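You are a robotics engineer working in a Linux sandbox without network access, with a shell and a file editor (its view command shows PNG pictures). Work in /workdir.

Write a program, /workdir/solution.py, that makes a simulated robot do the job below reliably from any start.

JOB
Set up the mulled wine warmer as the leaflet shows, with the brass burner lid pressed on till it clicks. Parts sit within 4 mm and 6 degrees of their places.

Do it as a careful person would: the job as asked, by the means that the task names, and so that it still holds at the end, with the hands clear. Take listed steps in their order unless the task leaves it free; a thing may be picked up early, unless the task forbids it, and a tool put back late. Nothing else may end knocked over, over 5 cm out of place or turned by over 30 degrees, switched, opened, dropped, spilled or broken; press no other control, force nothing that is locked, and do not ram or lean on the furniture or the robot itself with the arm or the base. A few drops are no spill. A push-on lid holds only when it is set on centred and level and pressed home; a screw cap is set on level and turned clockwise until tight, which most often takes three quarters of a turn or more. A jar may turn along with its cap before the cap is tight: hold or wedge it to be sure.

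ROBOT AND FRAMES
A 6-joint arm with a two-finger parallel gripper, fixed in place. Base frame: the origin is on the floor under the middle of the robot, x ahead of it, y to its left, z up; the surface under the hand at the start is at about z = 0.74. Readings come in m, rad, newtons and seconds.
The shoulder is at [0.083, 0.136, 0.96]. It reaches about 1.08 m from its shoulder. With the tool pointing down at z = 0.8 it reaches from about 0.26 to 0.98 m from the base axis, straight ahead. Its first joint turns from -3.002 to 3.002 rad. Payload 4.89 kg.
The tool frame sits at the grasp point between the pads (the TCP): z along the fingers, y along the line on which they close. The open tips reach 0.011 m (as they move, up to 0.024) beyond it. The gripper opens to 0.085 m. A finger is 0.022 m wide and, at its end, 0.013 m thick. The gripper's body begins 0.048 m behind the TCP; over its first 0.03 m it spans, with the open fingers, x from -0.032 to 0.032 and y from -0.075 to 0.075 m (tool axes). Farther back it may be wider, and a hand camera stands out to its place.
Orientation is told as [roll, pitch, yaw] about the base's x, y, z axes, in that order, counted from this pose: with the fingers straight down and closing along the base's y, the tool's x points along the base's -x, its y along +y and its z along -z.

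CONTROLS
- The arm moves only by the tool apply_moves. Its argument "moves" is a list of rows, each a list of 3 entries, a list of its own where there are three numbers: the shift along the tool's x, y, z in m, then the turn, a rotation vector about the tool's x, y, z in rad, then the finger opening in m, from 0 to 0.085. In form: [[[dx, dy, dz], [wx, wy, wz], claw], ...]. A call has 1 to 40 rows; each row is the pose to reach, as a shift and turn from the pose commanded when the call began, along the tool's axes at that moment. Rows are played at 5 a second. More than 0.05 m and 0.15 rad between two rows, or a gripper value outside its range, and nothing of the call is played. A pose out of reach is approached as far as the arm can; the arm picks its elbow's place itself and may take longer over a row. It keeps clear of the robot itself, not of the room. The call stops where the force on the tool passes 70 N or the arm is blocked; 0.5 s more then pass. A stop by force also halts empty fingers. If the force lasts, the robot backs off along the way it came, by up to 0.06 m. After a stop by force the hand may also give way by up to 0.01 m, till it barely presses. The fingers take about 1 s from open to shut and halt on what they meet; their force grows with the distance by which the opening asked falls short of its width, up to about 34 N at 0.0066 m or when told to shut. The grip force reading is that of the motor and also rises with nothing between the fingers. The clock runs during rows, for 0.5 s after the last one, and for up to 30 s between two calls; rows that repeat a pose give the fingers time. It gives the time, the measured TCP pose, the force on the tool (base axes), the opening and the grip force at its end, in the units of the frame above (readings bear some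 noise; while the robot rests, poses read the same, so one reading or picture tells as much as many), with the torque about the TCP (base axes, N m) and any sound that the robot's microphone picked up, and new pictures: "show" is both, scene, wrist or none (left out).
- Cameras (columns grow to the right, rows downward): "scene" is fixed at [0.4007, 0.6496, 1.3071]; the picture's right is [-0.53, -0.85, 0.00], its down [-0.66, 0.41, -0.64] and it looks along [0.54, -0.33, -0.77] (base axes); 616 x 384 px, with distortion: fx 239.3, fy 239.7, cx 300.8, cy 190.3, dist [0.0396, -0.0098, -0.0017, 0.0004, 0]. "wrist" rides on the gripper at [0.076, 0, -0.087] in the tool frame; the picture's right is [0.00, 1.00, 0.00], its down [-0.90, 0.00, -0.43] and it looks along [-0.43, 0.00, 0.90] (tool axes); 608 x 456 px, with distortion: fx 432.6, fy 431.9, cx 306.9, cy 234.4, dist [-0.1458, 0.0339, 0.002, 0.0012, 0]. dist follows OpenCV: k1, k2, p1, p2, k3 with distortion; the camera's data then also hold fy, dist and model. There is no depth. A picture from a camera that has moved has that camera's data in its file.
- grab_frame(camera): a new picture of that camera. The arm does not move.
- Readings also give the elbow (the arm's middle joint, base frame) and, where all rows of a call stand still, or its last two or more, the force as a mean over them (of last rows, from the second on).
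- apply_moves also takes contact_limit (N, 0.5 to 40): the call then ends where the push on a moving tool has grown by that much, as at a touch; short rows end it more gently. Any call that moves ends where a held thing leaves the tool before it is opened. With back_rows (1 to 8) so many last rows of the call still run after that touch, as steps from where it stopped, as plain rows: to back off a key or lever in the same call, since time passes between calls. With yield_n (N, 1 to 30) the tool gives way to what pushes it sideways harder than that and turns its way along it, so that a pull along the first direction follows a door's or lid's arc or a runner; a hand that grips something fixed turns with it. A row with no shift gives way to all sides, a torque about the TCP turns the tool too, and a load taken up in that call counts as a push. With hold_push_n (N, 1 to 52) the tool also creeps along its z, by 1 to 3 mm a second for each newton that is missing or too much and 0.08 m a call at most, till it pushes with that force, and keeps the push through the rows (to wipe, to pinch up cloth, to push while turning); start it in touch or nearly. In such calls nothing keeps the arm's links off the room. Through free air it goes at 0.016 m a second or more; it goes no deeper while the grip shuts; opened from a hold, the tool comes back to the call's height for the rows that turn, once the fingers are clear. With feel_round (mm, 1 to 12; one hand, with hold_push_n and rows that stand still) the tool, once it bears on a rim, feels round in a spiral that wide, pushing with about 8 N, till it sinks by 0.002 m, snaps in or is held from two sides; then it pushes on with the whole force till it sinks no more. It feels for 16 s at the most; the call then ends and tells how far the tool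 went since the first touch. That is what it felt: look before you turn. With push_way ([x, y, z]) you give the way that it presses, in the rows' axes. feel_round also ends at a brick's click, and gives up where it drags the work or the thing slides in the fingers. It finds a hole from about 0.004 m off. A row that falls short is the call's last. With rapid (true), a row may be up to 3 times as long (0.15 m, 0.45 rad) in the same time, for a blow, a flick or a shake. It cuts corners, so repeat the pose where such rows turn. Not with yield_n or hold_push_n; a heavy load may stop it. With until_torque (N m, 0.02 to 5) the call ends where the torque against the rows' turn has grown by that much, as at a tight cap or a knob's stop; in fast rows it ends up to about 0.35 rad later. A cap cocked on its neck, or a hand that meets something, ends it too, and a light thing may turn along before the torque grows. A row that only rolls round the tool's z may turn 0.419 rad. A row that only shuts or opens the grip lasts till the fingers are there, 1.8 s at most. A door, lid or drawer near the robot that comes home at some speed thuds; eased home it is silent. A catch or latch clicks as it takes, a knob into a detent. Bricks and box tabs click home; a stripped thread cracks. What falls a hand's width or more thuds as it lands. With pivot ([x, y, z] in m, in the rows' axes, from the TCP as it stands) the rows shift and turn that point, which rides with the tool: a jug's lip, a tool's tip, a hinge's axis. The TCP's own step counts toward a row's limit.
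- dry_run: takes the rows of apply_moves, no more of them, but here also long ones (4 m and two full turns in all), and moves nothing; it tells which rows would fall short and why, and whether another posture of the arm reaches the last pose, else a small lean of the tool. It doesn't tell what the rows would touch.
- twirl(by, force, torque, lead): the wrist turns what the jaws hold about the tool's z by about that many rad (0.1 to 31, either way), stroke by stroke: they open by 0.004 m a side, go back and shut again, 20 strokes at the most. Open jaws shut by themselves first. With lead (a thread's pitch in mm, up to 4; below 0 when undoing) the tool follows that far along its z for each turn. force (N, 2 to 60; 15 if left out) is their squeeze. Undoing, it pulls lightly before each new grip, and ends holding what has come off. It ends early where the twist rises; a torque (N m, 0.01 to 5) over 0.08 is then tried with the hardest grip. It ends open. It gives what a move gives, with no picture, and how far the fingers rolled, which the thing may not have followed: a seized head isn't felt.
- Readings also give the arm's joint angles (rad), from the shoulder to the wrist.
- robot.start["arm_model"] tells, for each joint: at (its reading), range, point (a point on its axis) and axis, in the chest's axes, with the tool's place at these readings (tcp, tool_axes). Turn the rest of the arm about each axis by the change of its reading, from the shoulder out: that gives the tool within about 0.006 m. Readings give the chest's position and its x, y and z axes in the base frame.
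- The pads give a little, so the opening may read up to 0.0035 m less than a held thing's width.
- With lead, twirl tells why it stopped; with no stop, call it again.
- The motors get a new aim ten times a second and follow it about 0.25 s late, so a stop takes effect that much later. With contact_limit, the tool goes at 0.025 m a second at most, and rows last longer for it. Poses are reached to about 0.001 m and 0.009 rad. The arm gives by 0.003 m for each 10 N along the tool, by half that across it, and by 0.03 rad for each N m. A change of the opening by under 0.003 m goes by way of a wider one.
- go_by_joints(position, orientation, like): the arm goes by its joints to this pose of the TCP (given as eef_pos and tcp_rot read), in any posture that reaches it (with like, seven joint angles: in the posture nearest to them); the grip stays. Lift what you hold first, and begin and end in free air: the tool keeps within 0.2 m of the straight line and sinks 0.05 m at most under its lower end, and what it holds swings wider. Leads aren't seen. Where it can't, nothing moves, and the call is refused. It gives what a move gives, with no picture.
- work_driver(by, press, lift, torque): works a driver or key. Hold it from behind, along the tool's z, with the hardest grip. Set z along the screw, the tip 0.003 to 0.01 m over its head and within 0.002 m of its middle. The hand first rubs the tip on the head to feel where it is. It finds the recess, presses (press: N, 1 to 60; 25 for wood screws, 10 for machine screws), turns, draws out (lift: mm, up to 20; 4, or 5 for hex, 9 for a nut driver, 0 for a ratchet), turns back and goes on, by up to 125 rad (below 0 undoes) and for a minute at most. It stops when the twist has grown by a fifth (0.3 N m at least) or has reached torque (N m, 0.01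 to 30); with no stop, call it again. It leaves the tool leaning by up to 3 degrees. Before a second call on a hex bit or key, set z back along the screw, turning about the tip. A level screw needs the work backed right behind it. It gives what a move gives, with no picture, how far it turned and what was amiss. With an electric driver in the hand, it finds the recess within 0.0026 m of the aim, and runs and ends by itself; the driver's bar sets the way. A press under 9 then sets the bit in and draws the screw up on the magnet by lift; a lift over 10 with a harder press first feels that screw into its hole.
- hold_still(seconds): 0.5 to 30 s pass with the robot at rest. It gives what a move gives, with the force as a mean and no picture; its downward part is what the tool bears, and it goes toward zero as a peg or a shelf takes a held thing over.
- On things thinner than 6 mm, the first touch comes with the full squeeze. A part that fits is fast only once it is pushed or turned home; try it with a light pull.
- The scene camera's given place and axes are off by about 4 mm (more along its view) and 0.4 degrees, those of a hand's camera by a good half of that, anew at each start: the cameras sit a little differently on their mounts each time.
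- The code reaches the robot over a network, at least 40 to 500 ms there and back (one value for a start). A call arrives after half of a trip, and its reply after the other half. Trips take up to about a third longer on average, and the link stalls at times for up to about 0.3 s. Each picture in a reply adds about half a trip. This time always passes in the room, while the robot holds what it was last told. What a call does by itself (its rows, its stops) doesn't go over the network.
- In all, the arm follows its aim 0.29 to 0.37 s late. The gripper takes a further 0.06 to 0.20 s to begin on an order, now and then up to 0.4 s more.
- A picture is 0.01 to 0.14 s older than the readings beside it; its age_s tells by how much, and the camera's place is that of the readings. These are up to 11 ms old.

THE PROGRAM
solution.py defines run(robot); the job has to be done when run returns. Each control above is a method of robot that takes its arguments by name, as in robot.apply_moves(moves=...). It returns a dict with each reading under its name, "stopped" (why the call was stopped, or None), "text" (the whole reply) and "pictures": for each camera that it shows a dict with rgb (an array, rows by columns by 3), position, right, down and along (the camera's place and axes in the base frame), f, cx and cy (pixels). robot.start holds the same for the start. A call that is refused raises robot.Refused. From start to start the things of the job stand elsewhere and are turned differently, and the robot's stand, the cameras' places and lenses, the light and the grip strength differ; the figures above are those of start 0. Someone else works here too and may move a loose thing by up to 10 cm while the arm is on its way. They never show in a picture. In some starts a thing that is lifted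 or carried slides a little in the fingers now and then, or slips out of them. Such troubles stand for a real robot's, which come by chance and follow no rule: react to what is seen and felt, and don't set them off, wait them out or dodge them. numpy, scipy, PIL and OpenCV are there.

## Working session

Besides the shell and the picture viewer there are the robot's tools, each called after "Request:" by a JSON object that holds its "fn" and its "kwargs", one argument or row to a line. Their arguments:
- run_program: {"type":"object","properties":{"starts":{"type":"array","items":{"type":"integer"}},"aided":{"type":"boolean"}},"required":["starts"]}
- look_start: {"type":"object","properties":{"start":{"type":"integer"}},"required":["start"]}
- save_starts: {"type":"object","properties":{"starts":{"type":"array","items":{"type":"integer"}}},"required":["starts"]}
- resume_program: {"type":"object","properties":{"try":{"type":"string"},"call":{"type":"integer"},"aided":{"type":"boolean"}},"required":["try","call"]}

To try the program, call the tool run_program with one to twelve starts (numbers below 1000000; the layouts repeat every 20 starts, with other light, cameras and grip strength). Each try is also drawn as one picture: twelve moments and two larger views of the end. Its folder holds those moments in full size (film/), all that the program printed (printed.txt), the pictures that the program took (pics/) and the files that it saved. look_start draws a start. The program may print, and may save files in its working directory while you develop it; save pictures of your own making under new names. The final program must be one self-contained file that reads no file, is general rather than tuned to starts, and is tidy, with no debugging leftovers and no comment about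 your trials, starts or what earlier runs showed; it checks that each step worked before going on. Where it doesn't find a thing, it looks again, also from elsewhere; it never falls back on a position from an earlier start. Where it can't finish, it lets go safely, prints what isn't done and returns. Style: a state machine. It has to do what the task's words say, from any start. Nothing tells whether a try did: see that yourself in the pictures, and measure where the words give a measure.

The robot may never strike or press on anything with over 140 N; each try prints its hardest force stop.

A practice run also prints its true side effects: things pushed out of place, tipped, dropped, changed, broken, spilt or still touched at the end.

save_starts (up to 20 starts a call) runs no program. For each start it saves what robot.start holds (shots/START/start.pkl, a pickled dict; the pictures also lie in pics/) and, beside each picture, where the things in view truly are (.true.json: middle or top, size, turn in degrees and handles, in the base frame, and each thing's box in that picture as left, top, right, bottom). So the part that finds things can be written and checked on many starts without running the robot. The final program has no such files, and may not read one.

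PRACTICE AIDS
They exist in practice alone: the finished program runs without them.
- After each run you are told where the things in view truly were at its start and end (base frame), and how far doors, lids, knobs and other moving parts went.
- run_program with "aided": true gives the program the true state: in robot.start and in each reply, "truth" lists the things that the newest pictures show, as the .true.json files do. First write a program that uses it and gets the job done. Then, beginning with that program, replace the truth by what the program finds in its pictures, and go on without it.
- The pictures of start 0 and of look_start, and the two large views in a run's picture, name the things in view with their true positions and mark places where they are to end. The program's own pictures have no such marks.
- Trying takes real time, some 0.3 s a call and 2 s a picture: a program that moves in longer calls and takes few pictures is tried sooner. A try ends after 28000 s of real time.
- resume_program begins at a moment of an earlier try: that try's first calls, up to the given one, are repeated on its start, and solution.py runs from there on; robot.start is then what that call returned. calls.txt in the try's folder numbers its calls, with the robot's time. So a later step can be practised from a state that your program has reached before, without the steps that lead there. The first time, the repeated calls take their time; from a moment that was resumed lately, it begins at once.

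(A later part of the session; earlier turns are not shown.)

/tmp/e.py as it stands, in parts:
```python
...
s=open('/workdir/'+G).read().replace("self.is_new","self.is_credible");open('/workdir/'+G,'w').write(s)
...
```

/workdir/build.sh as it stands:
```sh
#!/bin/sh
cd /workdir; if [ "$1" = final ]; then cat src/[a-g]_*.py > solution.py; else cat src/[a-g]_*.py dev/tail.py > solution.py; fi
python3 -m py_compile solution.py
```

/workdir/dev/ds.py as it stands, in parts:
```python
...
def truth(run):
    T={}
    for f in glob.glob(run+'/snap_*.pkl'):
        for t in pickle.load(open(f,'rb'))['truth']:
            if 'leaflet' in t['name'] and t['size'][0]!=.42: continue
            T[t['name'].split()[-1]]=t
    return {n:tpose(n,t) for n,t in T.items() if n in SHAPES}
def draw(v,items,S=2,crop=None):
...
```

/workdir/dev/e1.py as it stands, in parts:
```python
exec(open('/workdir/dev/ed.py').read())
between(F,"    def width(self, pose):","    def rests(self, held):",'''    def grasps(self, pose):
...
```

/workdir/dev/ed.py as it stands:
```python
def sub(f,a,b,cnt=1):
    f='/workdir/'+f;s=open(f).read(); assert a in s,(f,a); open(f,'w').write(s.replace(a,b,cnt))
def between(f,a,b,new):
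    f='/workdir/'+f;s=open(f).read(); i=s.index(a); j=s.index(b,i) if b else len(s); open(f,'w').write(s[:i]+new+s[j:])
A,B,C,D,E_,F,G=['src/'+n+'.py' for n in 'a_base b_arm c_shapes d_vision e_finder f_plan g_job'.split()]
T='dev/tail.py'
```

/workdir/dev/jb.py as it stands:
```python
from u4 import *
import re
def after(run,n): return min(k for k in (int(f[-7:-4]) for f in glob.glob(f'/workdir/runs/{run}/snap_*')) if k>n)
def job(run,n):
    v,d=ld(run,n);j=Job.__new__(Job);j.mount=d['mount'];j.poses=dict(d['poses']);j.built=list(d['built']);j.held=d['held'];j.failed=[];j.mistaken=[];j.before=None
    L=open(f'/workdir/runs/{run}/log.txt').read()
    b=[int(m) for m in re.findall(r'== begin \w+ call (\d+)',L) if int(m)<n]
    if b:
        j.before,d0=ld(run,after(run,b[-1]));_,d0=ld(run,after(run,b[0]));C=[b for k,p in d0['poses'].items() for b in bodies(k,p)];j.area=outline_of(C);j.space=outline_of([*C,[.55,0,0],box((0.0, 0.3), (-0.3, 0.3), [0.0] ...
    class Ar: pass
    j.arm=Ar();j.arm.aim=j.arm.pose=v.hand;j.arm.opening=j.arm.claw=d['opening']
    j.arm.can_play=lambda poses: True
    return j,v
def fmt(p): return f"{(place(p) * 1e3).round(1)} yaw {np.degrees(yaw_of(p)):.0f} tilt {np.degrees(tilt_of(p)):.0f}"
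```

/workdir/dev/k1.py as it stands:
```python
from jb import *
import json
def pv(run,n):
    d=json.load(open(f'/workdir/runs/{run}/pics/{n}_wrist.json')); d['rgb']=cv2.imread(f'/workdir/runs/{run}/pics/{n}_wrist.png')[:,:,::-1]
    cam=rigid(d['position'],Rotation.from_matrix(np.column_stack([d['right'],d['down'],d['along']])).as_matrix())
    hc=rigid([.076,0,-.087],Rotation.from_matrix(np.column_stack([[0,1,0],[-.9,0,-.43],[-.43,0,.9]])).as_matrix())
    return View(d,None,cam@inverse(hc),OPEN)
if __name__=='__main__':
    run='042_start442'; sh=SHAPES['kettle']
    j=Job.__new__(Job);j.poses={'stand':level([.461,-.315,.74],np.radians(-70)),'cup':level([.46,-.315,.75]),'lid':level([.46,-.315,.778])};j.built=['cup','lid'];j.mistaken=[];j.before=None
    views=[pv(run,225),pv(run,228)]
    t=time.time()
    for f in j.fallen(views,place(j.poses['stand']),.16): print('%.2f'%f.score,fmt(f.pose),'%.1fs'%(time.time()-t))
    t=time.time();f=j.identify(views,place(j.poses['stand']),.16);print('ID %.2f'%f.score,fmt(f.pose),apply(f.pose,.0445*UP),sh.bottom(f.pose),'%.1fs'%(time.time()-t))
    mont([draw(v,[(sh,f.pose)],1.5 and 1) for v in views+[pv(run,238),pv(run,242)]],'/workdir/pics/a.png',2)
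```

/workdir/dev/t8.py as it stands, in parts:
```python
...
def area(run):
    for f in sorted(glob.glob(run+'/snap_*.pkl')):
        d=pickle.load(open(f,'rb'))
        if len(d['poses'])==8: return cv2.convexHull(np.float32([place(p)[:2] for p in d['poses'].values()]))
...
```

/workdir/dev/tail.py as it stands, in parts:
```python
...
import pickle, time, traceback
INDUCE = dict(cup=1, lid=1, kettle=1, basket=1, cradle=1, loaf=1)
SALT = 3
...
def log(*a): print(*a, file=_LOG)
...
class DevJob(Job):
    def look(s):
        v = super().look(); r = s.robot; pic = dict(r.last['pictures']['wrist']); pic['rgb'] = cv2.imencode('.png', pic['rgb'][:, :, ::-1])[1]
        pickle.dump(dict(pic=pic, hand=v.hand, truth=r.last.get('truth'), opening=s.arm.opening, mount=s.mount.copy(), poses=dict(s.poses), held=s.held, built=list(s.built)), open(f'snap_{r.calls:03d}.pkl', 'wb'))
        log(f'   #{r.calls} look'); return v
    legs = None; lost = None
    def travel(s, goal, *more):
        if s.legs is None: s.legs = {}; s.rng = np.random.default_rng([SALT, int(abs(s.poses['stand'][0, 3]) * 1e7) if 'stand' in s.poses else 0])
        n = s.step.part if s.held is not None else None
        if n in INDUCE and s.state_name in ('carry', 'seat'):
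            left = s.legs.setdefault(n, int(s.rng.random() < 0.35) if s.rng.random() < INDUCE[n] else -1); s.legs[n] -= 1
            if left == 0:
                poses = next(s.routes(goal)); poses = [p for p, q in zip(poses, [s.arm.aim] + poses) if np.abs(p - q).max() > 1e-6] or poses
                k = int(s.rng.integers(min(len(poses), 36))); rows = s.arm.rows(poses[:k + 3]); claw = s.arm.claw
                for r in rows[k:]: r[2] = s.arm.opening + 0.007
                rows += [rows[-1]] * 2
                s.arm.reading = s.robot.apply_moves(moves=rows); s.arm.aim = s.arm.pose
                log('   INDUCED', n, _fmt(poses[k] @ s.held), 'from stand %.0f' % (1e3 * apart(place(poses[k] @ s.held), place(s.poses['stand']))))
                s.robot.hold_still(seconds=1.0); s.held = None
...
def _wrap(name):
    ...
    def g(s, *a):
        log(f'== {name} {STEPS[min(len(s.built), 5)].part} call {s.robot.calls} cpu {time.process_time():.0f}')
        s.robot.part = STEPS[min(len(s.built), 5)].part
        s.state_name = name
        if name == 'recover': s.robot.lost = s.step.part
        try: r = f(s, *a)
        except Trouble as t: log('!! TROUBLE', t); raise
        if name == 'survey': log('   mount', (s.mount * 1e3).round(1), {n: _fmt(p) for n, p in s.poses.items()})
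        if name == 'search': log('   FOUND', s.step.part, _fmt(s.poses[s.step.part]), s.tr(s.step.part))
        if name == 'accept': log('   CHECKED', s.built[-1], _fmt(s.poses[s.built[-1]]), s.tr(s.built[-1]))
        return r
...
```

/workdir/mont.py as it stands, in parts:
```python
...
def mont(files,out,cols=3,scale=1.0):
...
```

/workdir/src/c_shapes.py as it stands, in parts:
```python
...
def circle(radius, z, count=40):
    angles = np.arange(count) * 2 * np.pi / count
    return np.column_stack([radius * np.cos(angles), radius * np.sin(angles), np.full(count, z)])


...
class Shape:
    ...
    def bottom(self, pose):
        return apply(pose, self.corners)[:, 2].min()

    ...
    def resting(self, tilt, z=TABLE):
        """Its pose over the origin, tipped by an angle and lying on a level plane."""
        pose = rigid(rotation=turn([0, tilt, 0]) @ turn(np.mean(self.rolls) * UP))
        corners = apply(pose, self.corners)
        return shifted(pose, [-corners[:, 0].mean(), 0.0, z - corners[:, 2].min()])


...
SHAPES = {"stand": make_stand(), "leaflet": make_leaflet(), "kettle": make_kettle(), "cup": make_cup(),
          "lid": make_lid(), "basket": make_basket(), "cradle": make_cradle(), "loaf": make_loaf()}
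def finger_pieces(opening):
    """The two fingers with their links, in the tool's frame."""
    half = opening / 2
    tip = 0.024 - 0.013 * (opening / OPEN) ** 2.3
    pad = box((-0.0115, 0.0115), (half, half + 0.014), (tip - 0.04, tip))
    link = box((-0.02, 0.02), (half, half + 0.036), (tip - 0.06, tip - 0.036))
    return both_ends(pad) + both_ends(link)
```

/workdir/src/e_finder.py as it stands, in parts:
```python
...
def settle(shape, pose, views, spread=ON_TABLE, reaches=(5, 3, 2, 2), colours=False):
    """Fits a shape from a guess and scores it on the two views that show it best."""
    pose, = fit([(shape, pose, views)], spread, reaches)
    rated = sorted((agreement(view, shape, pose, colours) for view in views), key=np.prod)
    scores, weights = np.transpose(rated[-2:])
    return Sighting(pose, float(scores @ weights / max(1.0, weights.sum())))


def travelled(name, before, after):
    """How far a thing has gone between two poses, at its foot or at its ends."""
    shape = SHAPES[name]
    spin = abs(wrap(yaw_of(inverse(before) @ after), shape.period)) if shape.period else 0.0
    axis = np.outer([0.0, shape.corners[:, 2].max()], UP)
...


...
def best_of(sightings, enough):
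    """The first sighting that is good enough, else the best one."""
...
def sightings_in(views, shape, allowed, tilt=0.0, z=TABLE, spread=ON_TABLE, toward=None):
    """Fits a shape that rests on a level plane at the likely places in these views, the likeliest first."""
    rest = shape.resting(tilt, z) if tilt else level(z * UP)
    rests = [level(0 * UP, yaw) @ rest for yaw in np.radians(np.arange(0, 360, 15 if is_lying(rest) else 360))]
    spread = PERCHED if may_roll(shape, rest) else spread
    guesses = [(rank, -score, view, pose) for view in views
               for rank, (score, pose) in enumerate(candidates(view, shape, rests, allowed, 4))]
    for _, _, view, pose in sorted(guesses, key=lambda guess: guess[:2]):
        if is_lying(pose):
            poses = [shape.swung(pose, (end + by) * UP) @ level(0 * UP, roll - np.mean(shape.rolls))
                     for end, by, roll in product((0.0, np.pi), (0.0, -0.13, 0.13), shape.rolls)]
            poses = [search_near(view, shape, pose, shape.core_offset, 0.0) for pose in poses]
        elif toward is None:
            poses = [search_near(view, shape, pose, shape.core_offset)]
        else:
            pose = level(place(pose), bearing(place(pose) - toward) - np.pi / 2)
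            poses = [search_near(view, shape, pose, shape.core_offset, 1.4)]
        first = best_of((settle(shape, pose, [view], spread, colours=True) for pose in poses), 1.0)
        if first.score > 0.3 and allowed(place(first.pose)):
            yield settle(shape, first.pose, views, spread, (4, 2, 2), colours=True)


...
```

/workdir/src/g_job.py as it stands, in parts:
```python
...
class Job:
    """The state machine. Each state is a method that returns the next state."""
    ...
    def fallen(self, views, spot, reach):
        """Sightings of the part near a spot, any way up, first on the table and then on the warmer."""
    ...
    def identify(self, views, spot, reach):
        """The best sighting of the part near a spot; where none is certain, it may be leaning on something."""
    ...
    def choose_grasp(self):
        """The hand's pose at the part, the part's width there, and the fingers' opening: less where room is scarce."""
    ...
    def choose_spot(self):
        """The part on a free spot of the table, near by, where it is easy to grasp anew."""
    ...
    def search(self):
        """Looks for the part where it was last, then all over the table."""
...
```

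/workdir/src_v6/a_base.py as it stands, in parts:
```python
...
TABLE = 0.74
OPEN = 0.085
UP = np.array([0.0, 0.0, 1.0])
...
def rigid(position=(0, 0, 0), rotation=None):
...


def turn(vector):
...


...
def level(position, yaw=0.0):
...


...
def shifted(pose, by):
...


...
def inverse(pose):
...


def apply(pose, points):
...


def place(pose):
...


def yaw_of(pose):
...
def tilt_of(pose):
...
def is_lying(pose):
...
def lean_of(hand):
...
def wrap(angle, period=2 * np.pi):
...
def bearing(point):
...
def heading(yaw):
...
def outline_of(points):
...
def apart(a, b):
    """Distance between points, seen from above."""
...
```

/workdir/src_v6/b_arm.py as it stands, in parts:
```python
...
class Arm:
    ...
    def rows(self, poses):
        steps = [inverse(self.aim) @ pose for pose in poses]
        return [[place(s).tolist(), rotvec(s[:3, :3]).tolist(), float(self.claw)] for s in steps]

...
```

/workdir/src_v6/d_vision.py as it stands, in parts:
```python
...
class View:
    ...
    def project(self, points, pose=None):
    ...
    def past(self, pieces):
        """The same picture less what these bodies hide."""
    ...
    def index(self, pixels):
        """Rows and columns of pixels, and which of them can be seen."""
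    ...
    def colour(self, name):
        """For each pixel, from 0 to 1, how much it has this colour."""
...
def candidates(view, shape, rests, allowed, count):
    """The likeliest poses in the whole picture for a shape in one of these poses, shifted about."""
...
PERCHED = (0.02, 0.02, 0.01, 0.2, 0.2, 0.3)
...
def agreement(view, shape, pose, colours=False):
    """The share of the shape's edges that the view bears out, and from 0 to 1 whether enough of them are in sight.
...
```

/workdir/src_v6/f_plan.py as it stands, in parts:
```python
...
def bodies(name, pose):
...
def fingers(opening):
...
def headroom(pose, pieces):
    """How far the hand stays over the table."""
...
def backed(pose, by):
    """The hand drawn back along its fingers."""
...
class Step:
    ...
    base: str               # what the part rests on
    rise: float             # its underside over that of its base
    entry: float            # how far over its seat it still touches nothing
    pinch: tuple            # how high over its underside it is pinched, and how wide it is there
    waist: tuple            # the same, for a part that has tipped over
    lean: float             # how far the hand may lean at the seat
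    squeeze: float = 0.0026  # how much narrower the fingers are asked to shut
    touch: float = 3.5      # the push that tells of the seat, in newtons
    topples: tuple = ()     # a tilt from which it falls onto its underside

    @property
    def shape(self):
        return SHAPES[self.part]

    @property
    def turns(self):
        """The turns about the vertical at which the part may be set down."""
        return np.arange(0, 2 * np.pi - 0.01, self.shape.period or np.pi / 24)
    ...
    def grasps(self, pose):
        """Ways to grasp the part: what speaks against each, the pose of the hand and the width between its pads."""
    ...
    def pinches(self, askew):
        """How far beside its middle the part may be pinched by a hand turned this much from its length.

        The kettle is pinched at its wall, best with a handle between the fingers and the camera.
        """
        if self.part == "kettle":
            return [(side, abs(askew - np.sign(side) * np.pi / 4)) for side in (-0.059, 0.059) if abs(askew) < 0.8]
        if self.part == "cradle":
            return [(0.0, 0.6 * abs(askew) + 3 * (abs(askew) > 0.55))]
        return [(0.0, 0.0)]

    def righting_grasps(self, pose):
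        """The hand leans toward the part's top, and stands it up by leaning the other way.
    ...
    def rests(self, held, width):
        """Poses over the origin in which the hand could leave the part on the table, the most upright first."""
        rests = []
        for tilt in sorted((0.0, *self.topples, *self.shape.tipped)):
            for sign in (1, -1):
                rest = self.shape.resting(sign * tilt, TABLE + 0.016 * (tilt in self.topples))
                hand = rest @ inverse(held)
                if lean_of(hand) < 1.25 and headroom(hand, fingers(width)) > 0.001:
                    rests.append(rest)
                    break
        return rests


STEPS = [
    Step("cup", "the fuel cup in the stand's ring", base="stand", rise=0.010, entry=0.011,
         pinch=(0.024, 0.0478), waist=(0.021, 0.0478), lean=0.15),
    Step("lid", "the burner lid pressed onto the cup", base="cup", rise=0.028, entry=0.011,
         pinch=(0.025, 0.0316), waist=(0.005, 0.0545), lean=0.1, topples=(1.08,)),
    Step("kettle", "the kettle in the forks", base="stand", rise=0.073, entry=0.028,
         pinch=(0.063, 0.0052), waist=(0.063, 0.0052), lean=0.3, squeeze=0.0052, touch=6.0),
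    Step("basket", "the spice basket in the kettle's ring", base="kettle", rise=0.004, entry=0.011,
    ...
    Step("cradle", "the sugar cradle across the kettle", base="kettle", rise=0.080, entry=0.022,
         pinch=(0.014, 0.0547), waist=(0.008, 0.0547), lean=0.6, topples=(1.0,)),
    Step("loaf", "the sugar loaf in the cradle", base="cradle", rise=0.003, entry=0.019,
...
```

View /workdir/pics/a.png

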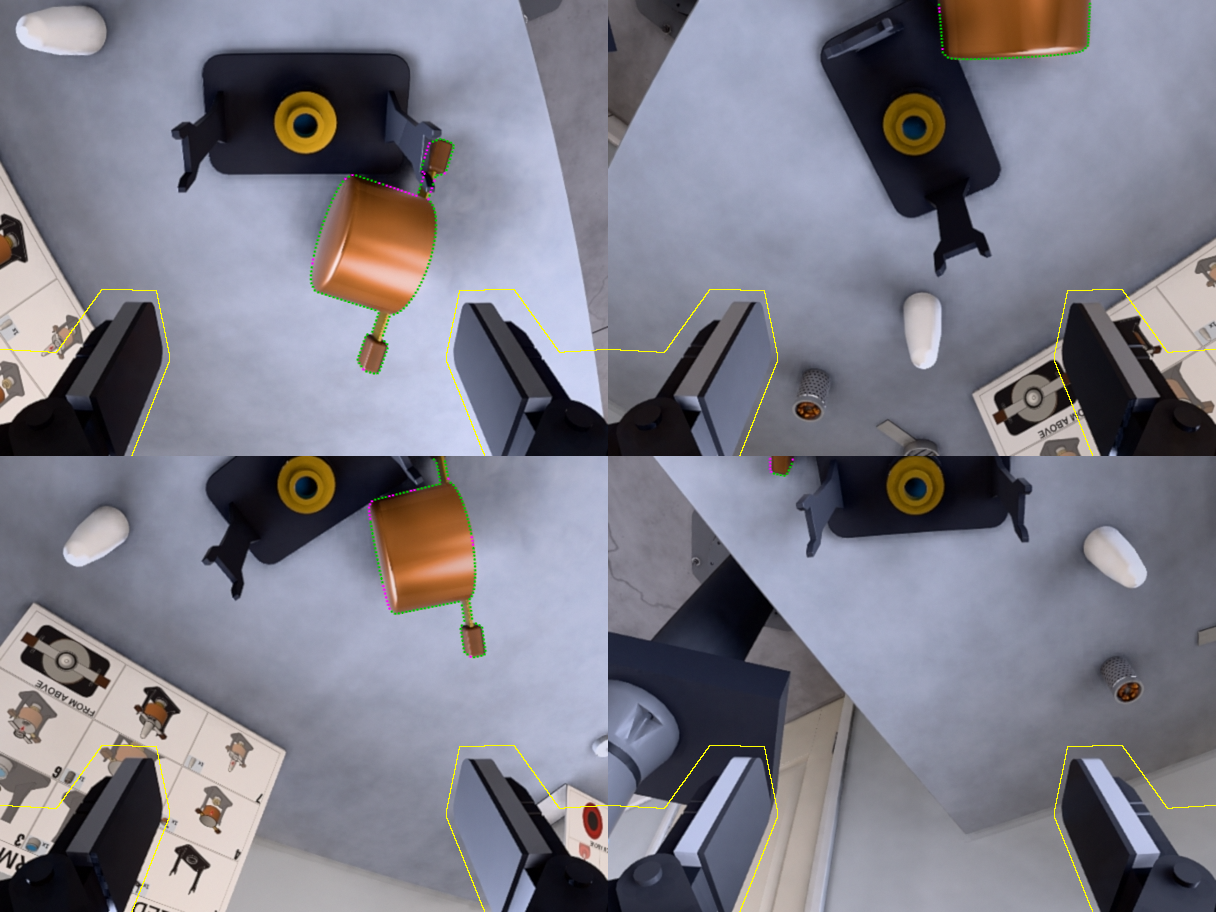

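```bash
cd /workdir && python3 - <<'EOF'
exec(open('/workdir/dev/ed.py').read())
sub(F, '''    topples: tuple = ()     # a tilt from which it falls onto its underside
''', '''    topples: tuple = ()     # a tilt from which it falls onto its underside, and how high it is let go for that
''')
sub(F, '''        if is_lying(pose):
            along =''', '''        if self.part == "kettle":
            for side, yaw in product((1, -1), (0.0, np.pi)):
                wall = pose @ rigid([0, side * 0.048, height], turn([-side * np.pi / 2, 0, 0]))
                yield wall @ level(0 * UP, yaw), width, 0.0
            return
        if is_lying(pose):
            along =''')
sub(F, '''        for tilt in sorted((0.0, *self.topples, *self.shape.tipped)):
            for sign in (1, -1):
                rest = self.shape.resting(sign * tilt, TABLE + 0.016 * (tilt in self.topples))
''', '''        for tilt, height in sorted([(0.0, 0.0), *self.topples, *product(self.shape.tipped, [0.0])]):
            for sign in (1, -1):
                rest = self.shape.resting(sign * tilt, TABLE + height)
''')
sub(F, "topples=(1.08,)", "topples=((1.08, 0.016),)")
sub(F, "topples=(1.0,)", "topples=((1.0, 0.016),)")
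sub(F, "waist=(0.063, 0.0052), lean=0.3, squeeze=0.0052, touch=6.0)", "waist=(0.04, 0.08), lean=0.3, squeeze=0.0052, touch=6.0, topples=((0.5, 0.002),))")
sub(B, "float(self.claw)]", "float(min(self.claw, OPEN))]")
sub(C, '''    half = opening / 2
    tip = 0.024 - 0.013 * (opening / OPEN) ** 2.3
''', '''    half = min(opening, OPEN) / 2
    tip = 0.024 - 0.013 * (2 * half / OPEN) ** 2.3
''')
EOF
cat > dev/k2.py <<'EOF'
from k1 import *
import cProfile
sh=SHAPES['kettle'];st=STEPS[2]
j,v=job('041_start422',after('041_start422',int(re.search(r'== search kettle call (\d+)',open('/workdir/runs/041_start422/log.txt').read())[1])))
n=int(re.search(r'== search kettle call (\d+)',open('/workdir/runs/041_start422/log.txt').read())[1]);a=after('041_start422',n);b=after('041_start422',a)
views=[ld('041_start422',a)[0],ld('041_start422',b)[0]];print(n,a,b,views[0].truth['kettle'])
t=time.time();f=j.identify(views,place(j.poses['stand']),.16);print('ID %.2f'%f.score,fmt(f.pose),apply(f.pose,.0445*UP),sh.bottom(f.pose),'%.1fs'%(time.time()-t))
mont([draw(v,[(sh,f.pose)],1) for v in views],'/workdir/pics/a.png',2)
j.poses['kettle']=f.pose
for g in st.grasps(f.pose)[:8]: print(round(g[0],2),round(lean_of(g[1]),2),place(g[1]).round(3),g[2])
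h,w,c=j.choose_grasp();print(fmt(h),lean_of(h),w,c)
j.held=inverse(h)@f.pose;j.width=w;j.arm.aim=backed(h,.045);j.arm.opening=w
for r in st.rests(j.held,w): print(tilt_of(r),lean_of(r@inverse(j.held)),headroom(r@inverse(j.held),fingers(w)))
t=time.time();s=j.choose_spot();print(fmt(s),fmt(s@inverse(j.held)),time.time()-t)
EOF
cd dev && python3 k2.py
```

```text
156 159 162 {'name': 'copper kettle', 'centre': [0.59, -0.294, 0.8], 'size': [0.24, 0.12, 0.089], 'yaw': 96.0, 'tilt': 89, 'foot_top_z': [0.708, 0.891]}
ID 0.33 [ 571.2 -248.2  797.8] yaw 99 tilt 92 [ 0.57568818 -0.29245657  0.79606918] 0.7219107939213687 108.2s
1.15 0.55 [ 0.545 -0.293  0.847] 0.08
1.15 0.55 [ 0.545 -0.293  0.847] 0.08
1.16 0.47 [ 0.546 -0.293  0.847] 0.08
1.16 0.62 [ 0.544 -0.293  0.846] 0.08
1.18 0.4 [ 0.546 -0.293  0.847] 0.08
1.18 0.7 [ 0.544 -0.293  0.846] 0.08
1.23 0.32 [ 0.547 -0.293  0.848] 0.08
1.23 0.77 [ 0.543 -0.293  0.845] 0.08
[ 555.9 -291.9  846.9] yaw 6 tilt 151 0.5052411488958231 0.08 0.10400000000000001
1.5707963267948966 1.0500000000000007 0.09718275556307798
[ 622.5 -342.6  800. ] yaw 145 tilt 90 [ 661.9 -354.4  853.5] yaw 60 tilt 120 3.226637125015259
```

View /workdir/pics/a.png

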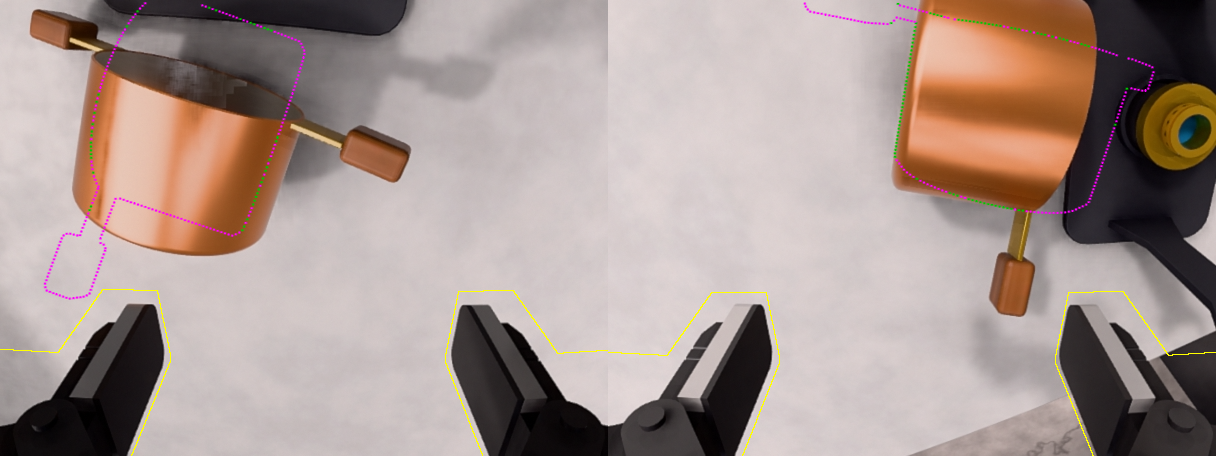

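```bash
cd /workdir && cat > dev/k3.py <<'EOF'
from k1 import *
sh=SHAPES['kettle']
def lying(mid,axis_yaw,roll):
    p=level(0*UP,axis_yaw)@sh.resting(np.pi/2)@level(0*UP,roll); return shifted(p,np.array(mid)-apply(p,.0445*UP))
def cases():
    out=[]
    run='041_start422';ns=[int(f[-7:-4]) for f in sorted(glob.glob(f'/workdir/runs/{run}/snap_*')) if int(f[-7:-4])>=159][:16]
    V=[ld(run,n)[0] for n in ns];j,_=job(run,162)
    g=best_of((settle(sh,lying([.59,-.294,.8],y,r),V[:2],PERCHED,(12,8,5,3,2,2)) for y in np.radians(96+np.array([90,-90])) for r in (-.4,-.2,0,.2,.4)),1)
    out.append((j,V,g.pose)); 
    run='042_start442';ns=[int(f[-13:-10]) for f in sorted(glob.glob(f'/workdir/runs/{run}/pics/*_wrist.png')) if f[-14]=='/' and int(f[-13:-10])>=225][:16]
    V=[pv(run,n) for n in ns]
    j=Job.__new__(Job);j.poses={'stand':level([.461,-.315,.74],np.radians(-70)),'cup':level([.46,-.315,.75]),'lid':level([.46,-.315,.778])};j.built=['cup','lid'];j.mistaken=[];j.before=None
    g=best_of((settle(sh,lying([.547,-.214,.8],np.pi/2,r),V[:2],PERCHED,(12,8,5,3,2,2)) for r in (-.4,-.2,0,.2,.4)),1)
    out.append((j,V,g.pose)); return out
if __name__=='__main__':
    ims=[]
    for j,V,T in cases():
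        print(fmt(T),yaw_of(inverse(level(place(T),bearing(T[:3,2]))@sh.resting(np.pi/2))@T))
        for k,v in enumerate(V):
            seen=v.index(v.project(apply(T,sh.corners)))[2].mean()
            if seen<.3: continue
            w=v.past([b for n,p in j.poses.items() if n!='kettle' for b in bodies(n,p)])
            rest=sh.resting(np.pi/2);rests=[level(0*UP,y)@rest for y in np.radians(np.arange(0,360,15))]
            t=time.time();c=candidates(w,sh,rests,lambda s:apart(s,place(T))<.3,4)
            print(k,'seen %.2f agree %.2f'%(seen,agreement(w,sh,T,True)[0]),[(round(s,2),int(1e3*apart(apply(p,.0445*UP),apply(T,.0445*UP))),int(np.degrees(wrap(bearing(p[:3,2])-bearing(T[:3,2]))))) for s,p in c],'%.1fs'%(time.time()-t))
            im=draw(w,[(sh,T)],1);m=(v.colour('copper')*255).astype(np.uint8);ims+=[im,cv2.merge([m,m,(v.colour('warm')*255).astype(np.uint8)])]
    mont(ims[:32],'/workdir/pics/a.png',6,.42)
EOF
cd dev && python3 k3.py
```

```text
[ 635.1 -288.7  799.9] yaw -173 tilt 90 -0.2803578070688435
0 seen 1.00 agree 0.87 [(np.float64(0.43), 3, 173), (np.float64(0.25), 19, 98), (np.float64(0.22), 25, -6), (np.float64(0.21), 68, -66)] 4.0s
1 seen 0.73 agree 0.93 [(np.float64(0.41), 18, -81), (np.float64(0.41), 3, -6), (np.float64(0.31), 33, -81), (np.float64(0.28), 20, -171)] 3.7s
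2 seen 0.86 agree 0.83 [(np.float64(0.46), 2, 173), (np.float64(0.24), 29, -81), (np.float64(0.22), 38, -6), (np.float64(0.21), 72, 173)] 4.0s
4 seen 1.00 agree 0.80 [(np.float64(0.48), 2, 173), (np.float64(0.26), 70, 173), (np.float64(0.24), 28, -81), (np.float64(0.23), 60, -96)] 5.0s
6 seen 1.00 agree 0.79 [(np.float64(0.5), 4, 173), (np.float64(0.33), 15, -96), (np.float64(0.23), 69, 173), (np.float64(0.22), 31, -81)] 4.8s
7 seen 0.81 agree 0.85 [(np.float64(0.47), 5, 173), (np.float64(0.33), 19, 173), (np.float64(0.29), 20, -81), (np.float64(0.26), 70, 173)] 3.7s
9 seen 1.00 agree 0.81 [(np.float64(0.49), 2, 173), (np.float64(0.29), 34, -81), (np.float64(0.23), 44, -6), (np.float64(0.23), 52, -96)] 5.5s
10 seen 0.91 agree 0.88 [(np.float64(0.44), 4, 173), (np.float64(0.27), 21, 8), (np.float64(0.24), 52, 98), (np.float64(0.24), 74, 173)] 4.2s
11 seen 1.00 agree 0.77 [(np.float64(0.58), 3, -171), (np.float64(0.25), 59, -6), (np.float64(0.22), 61, -96), (np.float64(0.21), 35, -81)] 2.5s
12 seen 0.87 agree 0.86 [(np.float64(0.45), 4, 173), (np.float64(0.25), 25, -6), (np.float64(0.25), 55, 8), (np.float64(0.24), 74, 173)] 2.0s
13 seen 1.00 agree 0.78 [(np.float64(0.57), 3, -171), (np.float64(0.25), 36, -81), (np.float64(0.24), 59, -6), (np.float64(0.22), 61, -96)] 2.4s
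14 seen 0.87 agree 0.81 [(np.float64(0.46), 3, 173), (np.float64(0.28), 18, -6), (np.float64(0.25), 25, -6), (np.float64(0.25), 55, 8)] 2.2s
15 seen 0.87 agree 0.83 [(np.float64(0.45), 3, 173), (np.float64(0.25), 31, -81), (np.float64(0.22), 72, 173), (np.float64(0.22), 36, -6)] 3.9s
[ 547.4 -258.8  799.6] yaw 92 tilt 89 -0.3953159343232067
0 seen 1.00 agree 0.93 [(np.float64(0.73), 1, 0), (np.float64(0.22), 36, -75), (np.float64(0.22), 78, 14), (np.float64(0.22), 58, 119)] 2.8s
1 seen 0.46 agree 0.73 [(np.float64(0.37), 7, 179), (np.float64(0.29), 79, 0), (np.float64(0.14), 87, 0), (np.float64(0.13), 52, 179)] 2.0s
2 seen 0.36 agree 0.72 [(np.float64(0.16), 33, 179), (np.float64(0.15), 85, 0), (np.float64(0.14), 86, 0), (np.float64(0.11), 73, 179)] 3.3s
4 seen 0.88 agree 0.88 [(np.float64(0.71), 1, 0), (np.float64(0.42), 28, -165), (np.float64(0.21), 33, -75), (np.float64(0.2), 70, 14)] 4.8s
6 seen 1.00 agree 0.81 [(np.float64(0.66), 2, 0), (np.float64(0.32), 21, -165), (np.float64(0.22), 49, 14), (np.float64(0.2), 64, 119)] 5.0s
7 seen 1.00 agree 0.88 [(np.float64(0.65), 0, 0), (np.float64(0.28), 15, -90), (np.float64(0.23), 39, 179), (np.float64(0.21), 41, -90)] 4.2s
8 seen 0.58 agree 0.88 [(np.float64(0.42), 3, 0), (np.float64(0.29), 39, 0), (np.float64(0.26), 70, 179), (np.float64(0.24), 75, 179)] 3.5s
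9 seen 1.00 agree 0.87 [(np.float64(0.61), 3, 0), (np.float64(0.43), 22, -165), (np.float64(0.26), 51, -165), (np.float64(0.23), 35, -75)] 5.7s
10 seen 0.46 agree 0.79 [(np.float64(0.39), 5, 179), (np.float64(0.22), 79, 0), (np.float64(0.21), 24, 179), (np.float64(0.14), 52, 179)] 3.8s
11 seen 1.00 agree 0.90 [(np.float64(0.73), 1, 0), (np.float64(0.22), 37, -75), (np.float64(0.22), 63, 119), (np.float64(0.22), 77, 14)] 2.8s
12 seen 0.46 agree 0.69 [(np.float64(0.39), 6, 179), (np.float64(0.29), 78, 0), (np.float64(0.14), 52, 179), (np.float64(0.14), 87, 0)] 2.1s
13 seen 1.00 agree 0.92 [(np.float64(0.72), 1, 0), (np.float64(0.37), 21, -165), (np.float64(0.31), 41, 14), (np.float64(0.23), 36, -75)] 2.9s
14 seen 0.46 agree 0.75 [(np.float64(0.38), 7, 179), (np.float64(0.29), 79, 0), (np.float64(0.14), 88, 0), (np.float64(0.13), 53, 179)] 1.8s
15 seen 0.38 agree 0.72 [(np.float64(0.17), 29, 179), (np.float64(0.17), 85, 0), (np.float64(0.14), 85, 0), (np.float64(0.11), 70, 0)] 3.2s
```

View /workdir/pics/a.png

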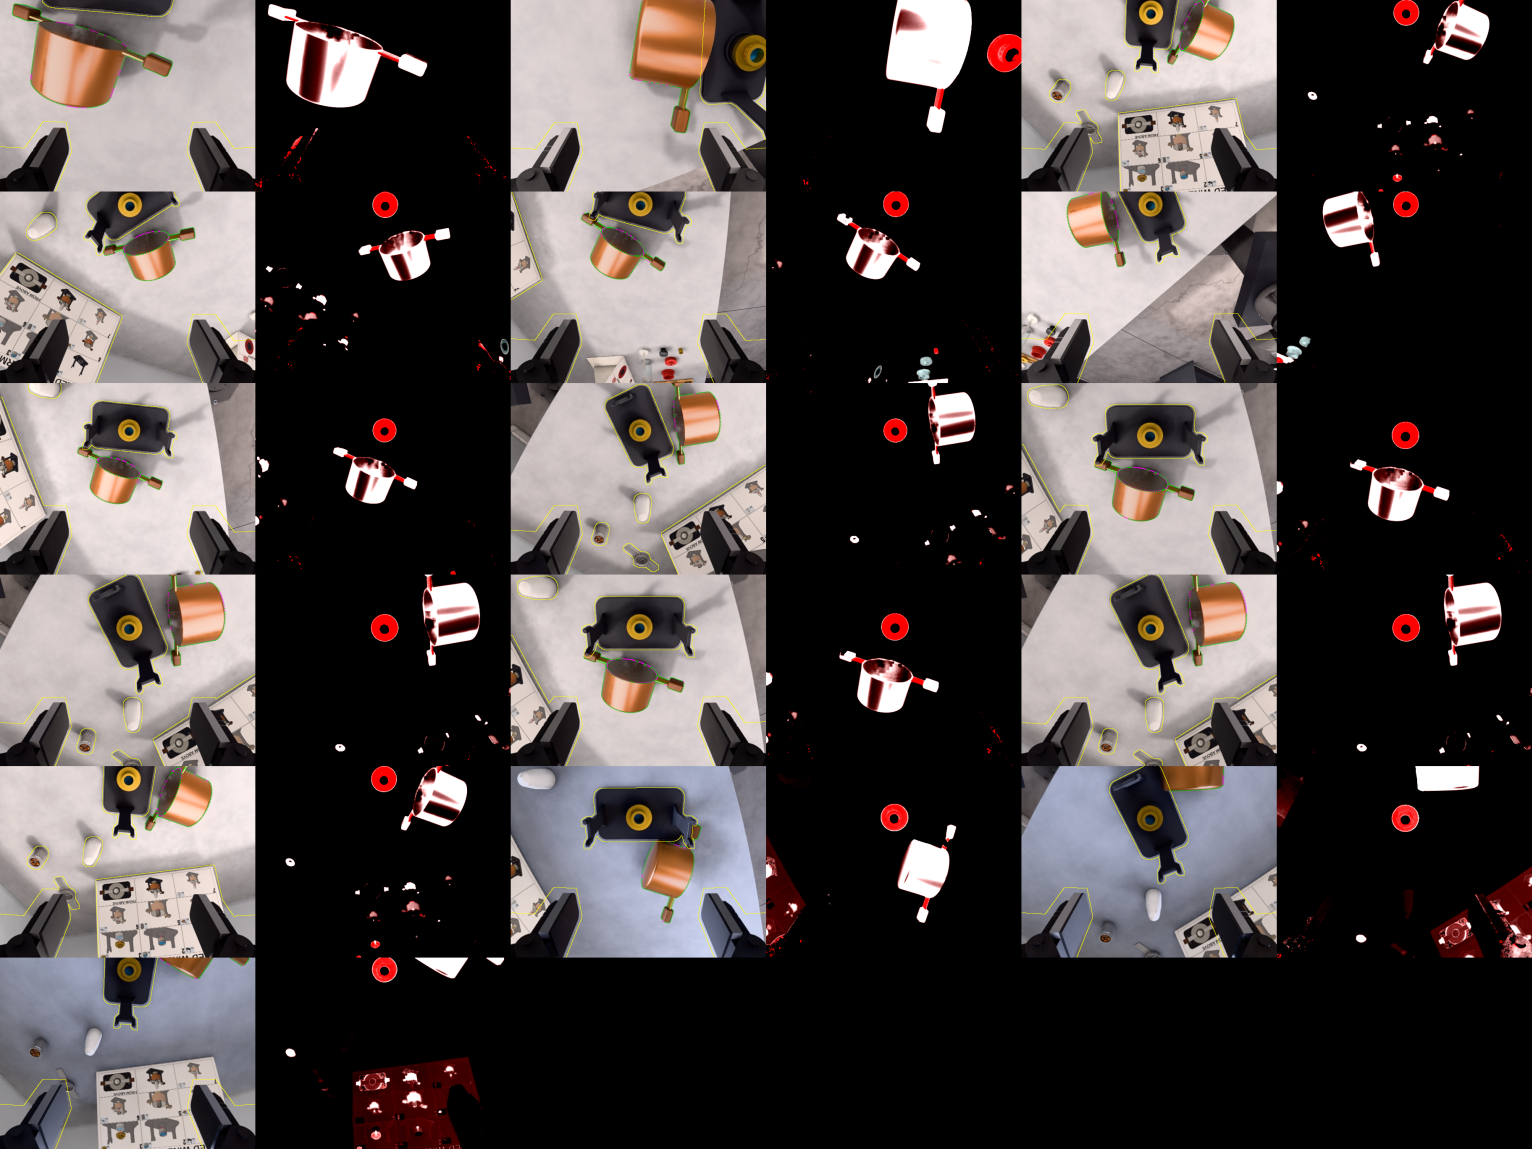

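```bash
cd /workdir && cat > dev/k4.py <<'EOF'
from k3 import *
for j,V,T in cases():
    j.poses.pop('kettle',0);mid=place(j.poses['stand']);print('origin from stand',apart(place(T),mid))
    for k,v in enumerate(V[:12]):
        seen=v.index(v.project(apply(T,sh.corners)))[2].mean()
        t=time.time();S=sorted(j.fallen([v],mid,.75),key=lambda f:-f.score)[:3]
        print(k,'seen %.2f'%seen,[(round(f.score,2),round(1e3*travelled('kettle',T,f.pose),1)) for f in S],'%.1fs'%(time.time()-t))
    t=time.time();f=j.identify(V[:2],apply(T,.04*UP),.16);print('ID %.2f'%f.score,1e3*travelled('kettle',T,f.pose),'%.1fs'%(time.time()-t))
EOF
cd dev && python3 k4.py
```

```text
origin from stand 0.17637835583408495
0 seen 1.00 [(0.89, np.float64(0.6))] 21.2s
1 seen 0.73 [(0.95, np.float64(1.7)), (0.63, np.float64(8.2)), (0.5, np.float64(75.6))] 18.5s
2 seen 0.86 [(0.87, np.float64(1.2))] 16.1s
3 seen 0.24 [] 10.4s
4 seen 1.00 [(0.81, np.float64(0.5))] 14.2s
5 seen 0.00 [] 4.3s
6 seen 1.00 [(0.82, np.float64(0.8)), (0.52, np.float64(678.5)), (0.39, np.float64(68.7))] 13.1s
7 seen 0.81 [(0.89, np.float64(3.5)), (0.51, np.float64(16.0)), (0.31, np.float64(139.6))] 13.9s
8 seen 0.13 [] 8.7s
9 seen 1.00 [(0.82, np.float64(0.6))] 15.8s
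10 seen 0.91 [(0.91, np.float64(0.4)), (0.47, np.float64(19.2))] 14.6s
11 seen 1.00 [(0.79, np.float64(1.1))] 13.4s
ID 0.90 0.09304104688518239 11.4s
origin from stand 0.10300795282706363
0 seen 1.00 [(0.91, np.float64(0.8))] 11.9s
1 seen 0.46 [(0.37, np.float64(519.5)), (0.31, np.float64(527.2))] 9.4s
2 seen 0.36 [(0.44, np.float64(486.1)), (0.44, np.float64(507.1)), (0.41, np.float64(478.9))] 10.7s
3 seen 0.00 [(0.42, np.float64(492.4)), (0.41, np.float64(463.0)), (0.33, np.float64(684.9))] 11.1s
4 seen 0.88 [(0.9, np.float64(1.1)), (0.43, np.float64(490.8)), (0.38, np.float64(34.1))] 14.8s
5 seen 0.05 [] 4.1s
6 seen 1.00 [(0.88, np.float64(7.1)), (0.34, np.float64(613.9))] 13.2s
7 seen 1.00 [(0.89, np.float64(1.8)), (0.4, np.float64(75.2))] 15.6s
8 seen 0.58 [(0.37, np.float64(160.2)), (0.33, np.float64(42.5))] 12.4s
9 seen 1.00 [(0.87, np.float64(1.1)), (0.46, np.float64(62.8)), (0.36, np.float64(102.4))] 17.3s
10 seen 0.46 [(0.35, np.float64(516.7)), (0.29, np.float64(502.4))] 16.2s
11 seen 1.00 [(0.91, np.float64(1.0))] 16.6s
ID 0.89 0.49395325847407806 8.5s
```

```bash
cd /workdir && python3 - <<'EOF'
exec(open('/workdir/dev/ed.py').read())
sub(T, "INDUCE = dict(cup=1, lid=1, kettle=1, basket=1, cradle=1, loaf=1)", "INDUCE = dict(cup=1, lid=1, kettle=1, basket=1, cradle=1, loaf=1) if 0 else {}\nRESUME = ['cup', 'lid']\nSTOP_AFTER = 'kettle'")
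sub(T, "    legs = None; lost = None\n", '''    legs = None; lost = None
    def seek(s, name, views, lookouts):
        if name in RESUME: s.poses[name] = s.poses['stand'] @ rigid([0, 0, next(st.level for st in STEPS if st.part == name)]); return True
        if RESUME and name == STEPS[len(RESUME)].part: return False
        return super().seek(name, views, lookouts)
''')
sub(T, "        if name == 'search': log(", '''        if name == 'survey' and RESUME:
            s.built = list(RESUME); s.area = outline_of([s.area[:, 0], (circle(.2, 0) + place(s.poses['stand']) + .1 * heading(bearing(place(s.poses['stand'])) + 1.2))[:, :2]]); return s.search
        if name == 'accept' and s.built[-1] == STOP_AFTER: r = s.finish
        if name == 'search': log(''')
EOF
./build.sh
```

```text
(no output)
```

Request:
{"fn": "resume_program", "kwargs": {
  "try": "042_start442",
  "call": 191,
  "aided": true
}}

```text
start 442: the program ran to its end; ended at 1001 s after 209 calls; force stops 0; side effects: none; picture: runs/043_start442/film.png
truly, at the start (base frame, m): iron warmer stand middle [0.461, -0.315, 0.825], turned -70.0 degrees; fuel cup middle [0.532, -0.521, 0.757], turned -125.0 degrees; copper kettle middle [0.714, -0.185, 0.784], turned 172.0 degrees; spice basket middle [0.299, -0.653, 0.769], turned -130.0 degrees; sugar cradle middle [0.43, -0.813, 0.748], turned 128.0 degrees; sugar loaf middle [0.451, -0.547, 0.791], turned -126.0 degrees; brass burner lid middle [0.349, -0.422, 0.751], turned 143.0 degrees
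truly, at the end (base frame, m): iron warmer stand middle [0.461, -0.315, 0.825], turned -70.0 degrees; fuel cup middle [0.461, -0.314, 0.767], turned -136.0 degrees; copper kettle middle [0.46, -0.314, 0.88], turned 119.0 degrees; spice basket middle [0.299, -0.653, 0.769], turned -130.0 degrees; sugar cradle middle [0.43, -0.813, 0.748], turned 128.0 degrees; sugar loaf middle [0.451, -0.547, 0.791], turned -126.0 degrees
The stand wasn't found.
The stand wasn't found.
The stand wasn't found.
The stand wasn't found.
The stand wasn't found.
The stand wasn't found.
The stand wasn't found.
The stand wasn't found.
The stand wasn't found.
The stand wasn't found.
The stand wasn't found.
The stand wasn't found.
The stand wasn't found.
Not done: the fuel cup in the stand's ring; the burner lid pressed onto the cup; the kettle in the forks; the spice basket in the kettle's ring; the sugar cradle across the kettle; the sugar loaf in the cradle.
```

View /workdir/runs/043_start442/film.png

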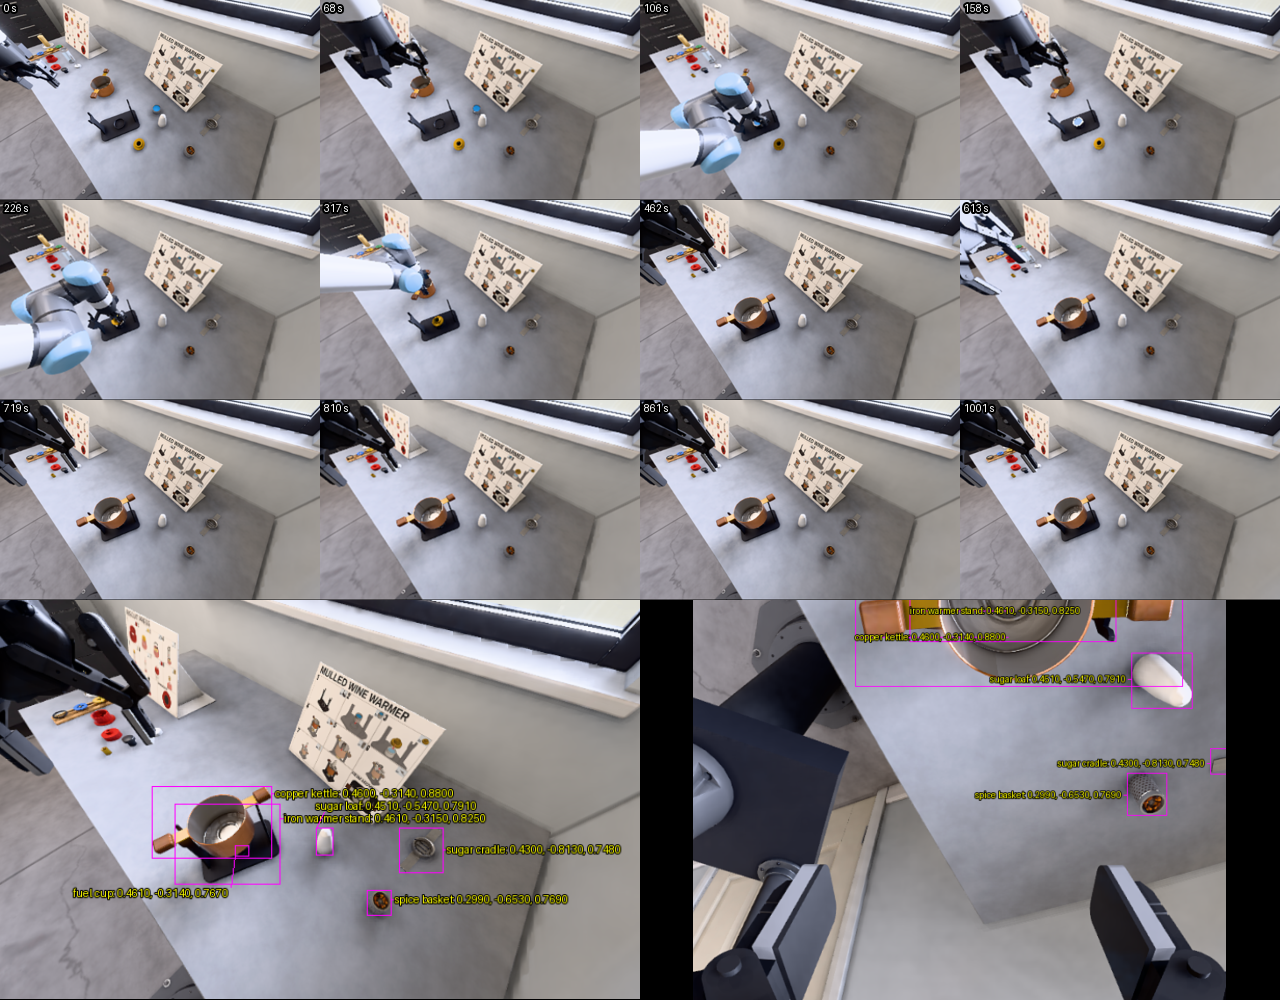

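```bash
cd /workdir/runs/043_start442; sed -n 150,196p calls.txt | tr '\n' ';'; head -30 log.txt | cut -c1-200
```

```text
150 267.1 s apply_moves;151 267.3 s grab_frame;152 269.4 s apply_moves;153 272.1 s apply_moves;154 274.2 s apply_moves;155 276.4 s apply_moves;156 276.7 s dry_run;157 281.3 s apply_moves;158 281.5 s grab_frame;159 281.9 s dry_run;160 285.9 s apply_moves;161 286.1 s grab_frame;162 288.9 s dry_run;163 293.0 s apply_moves;164 293.2 s grab_frame;165 293.7 s dry_run;166 298.8 s apply_moves;167 298.9 s grab_frame;168 299.7 s dry_run;169 305.1 s apply_moves;170 305.2 s grab_frame;171 306.1 s dry_run;172 306.4 s dry_run;173 310.4 s apply_moves;174 310.6 s grab_frame;175 312.7 s apply_moves;176 312.9 s grab_frame;177 317.2 s apply_moves;178 318.4 s apply_moves;179 318.6 s grab_frame;180 320.6 s apply_moves;181 322.4 s apply_moves;182 322.5 s grab_frame;183 325.6 s dry_run;184 327.9 s dry_run;185 331.5 s apply_moves;186 331.7 s grab_frame;187 332.9 s dry_run;188 333.6 s dry_run;189 337.4 s apply_moves;190 338.8 s apply_moves;191 341.0 s apply_moves;192 341.2 s grab_frame;193 344.3 s dry_run;194 348.7 s apply_moves;195 348.9 s grab_frame;196 355.9 s dry_run;== get_ready cup call 0 cpu 1
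== survey cup call 0 cpu 1
      settle stand 1 0.16 [685.   21.1 740. ] yaw -46.5 tilt 0.0
      settle stand 1 0.12 [ 539.8 -850.8  740. ] yaw 45.0 tilt 0.0
      settle stand 1 0.23 [994.6 538.5 740. ] yaw -53.7 tilt 0.0
      settle stand 1 0.55 [ 464.4 -313.5  740. ] yaw -69.5 tilt 0.0
      settle stand 1 0.55 [ 464.4 -313.5  740. ] yaw -69.5 tilt 0.0
   #3 apply_moves n=18  t=348.7 p=[0.4073, -0.2891, 1.1604] r=[0.002, -0.225, -0.62] F=[0.24, 0.07, -0.01] op=0.0848 g=0.1    
   #4 look
      settle stand 1 0.12 [ 540.3 -362.1  740. ] yaw -41.2 tilt 0.0
      settle stand 1 0.10 [ 521.9 -380.4  740. ] yaw -45.5 tilt 0.0
      settle stand 1 0.22 [ 510.5 -336.8  740. ] yaw 20.5 tilt 0.0
      settle stand 1 0.23 [ 510.6 -337.2  740. ] yaw 20.2 tilt 0.0
   #6 apply_moves n=14  t=359.6 p=[0.4065, -0.2899, 1.1595] r=[0.0, -0.225, 0.424] F=[-0.17, 0.27, 0.21] op=0.0848 g=0.0    
   #7 look
      settle stand 1 0.08 [ 548.6 -302.2  740. ] yaw 18.1 tilt 0.0
      settle stand 1 0.09 [ 548.5 -302.   740. ] yaw 18.6 tilt 0.0
      settle stand 1 0.08 [ 532.  -336.2  740. ] yaw -22.3 tilt 0.0
      settle stand 1 0.17 [ 366.8 -267.2  740. ] yaw 50.0 tilt 0.0
   #9 apply_moves n=14  t=370.2 p=[0.4078, -0.2898, 1.1601] r=[0.0, -0.218, 1.476] F=[0.1, 0.38, 0.11] op=0.0848 g=0.0    
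   #10 look
      settle stand 1 0.19 [114.2 147.5 740. ] yaw -0.3 tilt 0.0
      settle stand 1 0.22 [ 149.  -155.3  740. ] yaw -52.2 tilt 0.0
      settle stand 1 0.24 [ 104.  -117.4  740. ] yaw -90.1 tilt 0.0
      settle stand 1 0.15 [ 98.4 -75.9 740. ] yaw 44.4 tilt 0.0
   #12 apply_moves n=30  t=384.4 p=[0.4067, -0.2896, 1.1601] r=[-0.002, -0.22, -1.663] F=[0.0, -0.07, 0.08] op=0.0848 g=0.0    
   #13 look
      settle stand 1 0.14 [ 603. -707.  740.] yaw 45.3 tilt 0.0
      settle stand 1 0.09 [ 482.8 -354.   740. ] yaw -82.9 tilt 0.0
      settle stand 1 0.17 [ 509.1 -361.3  740. ] yaw -81.2 tilt 0.0
```

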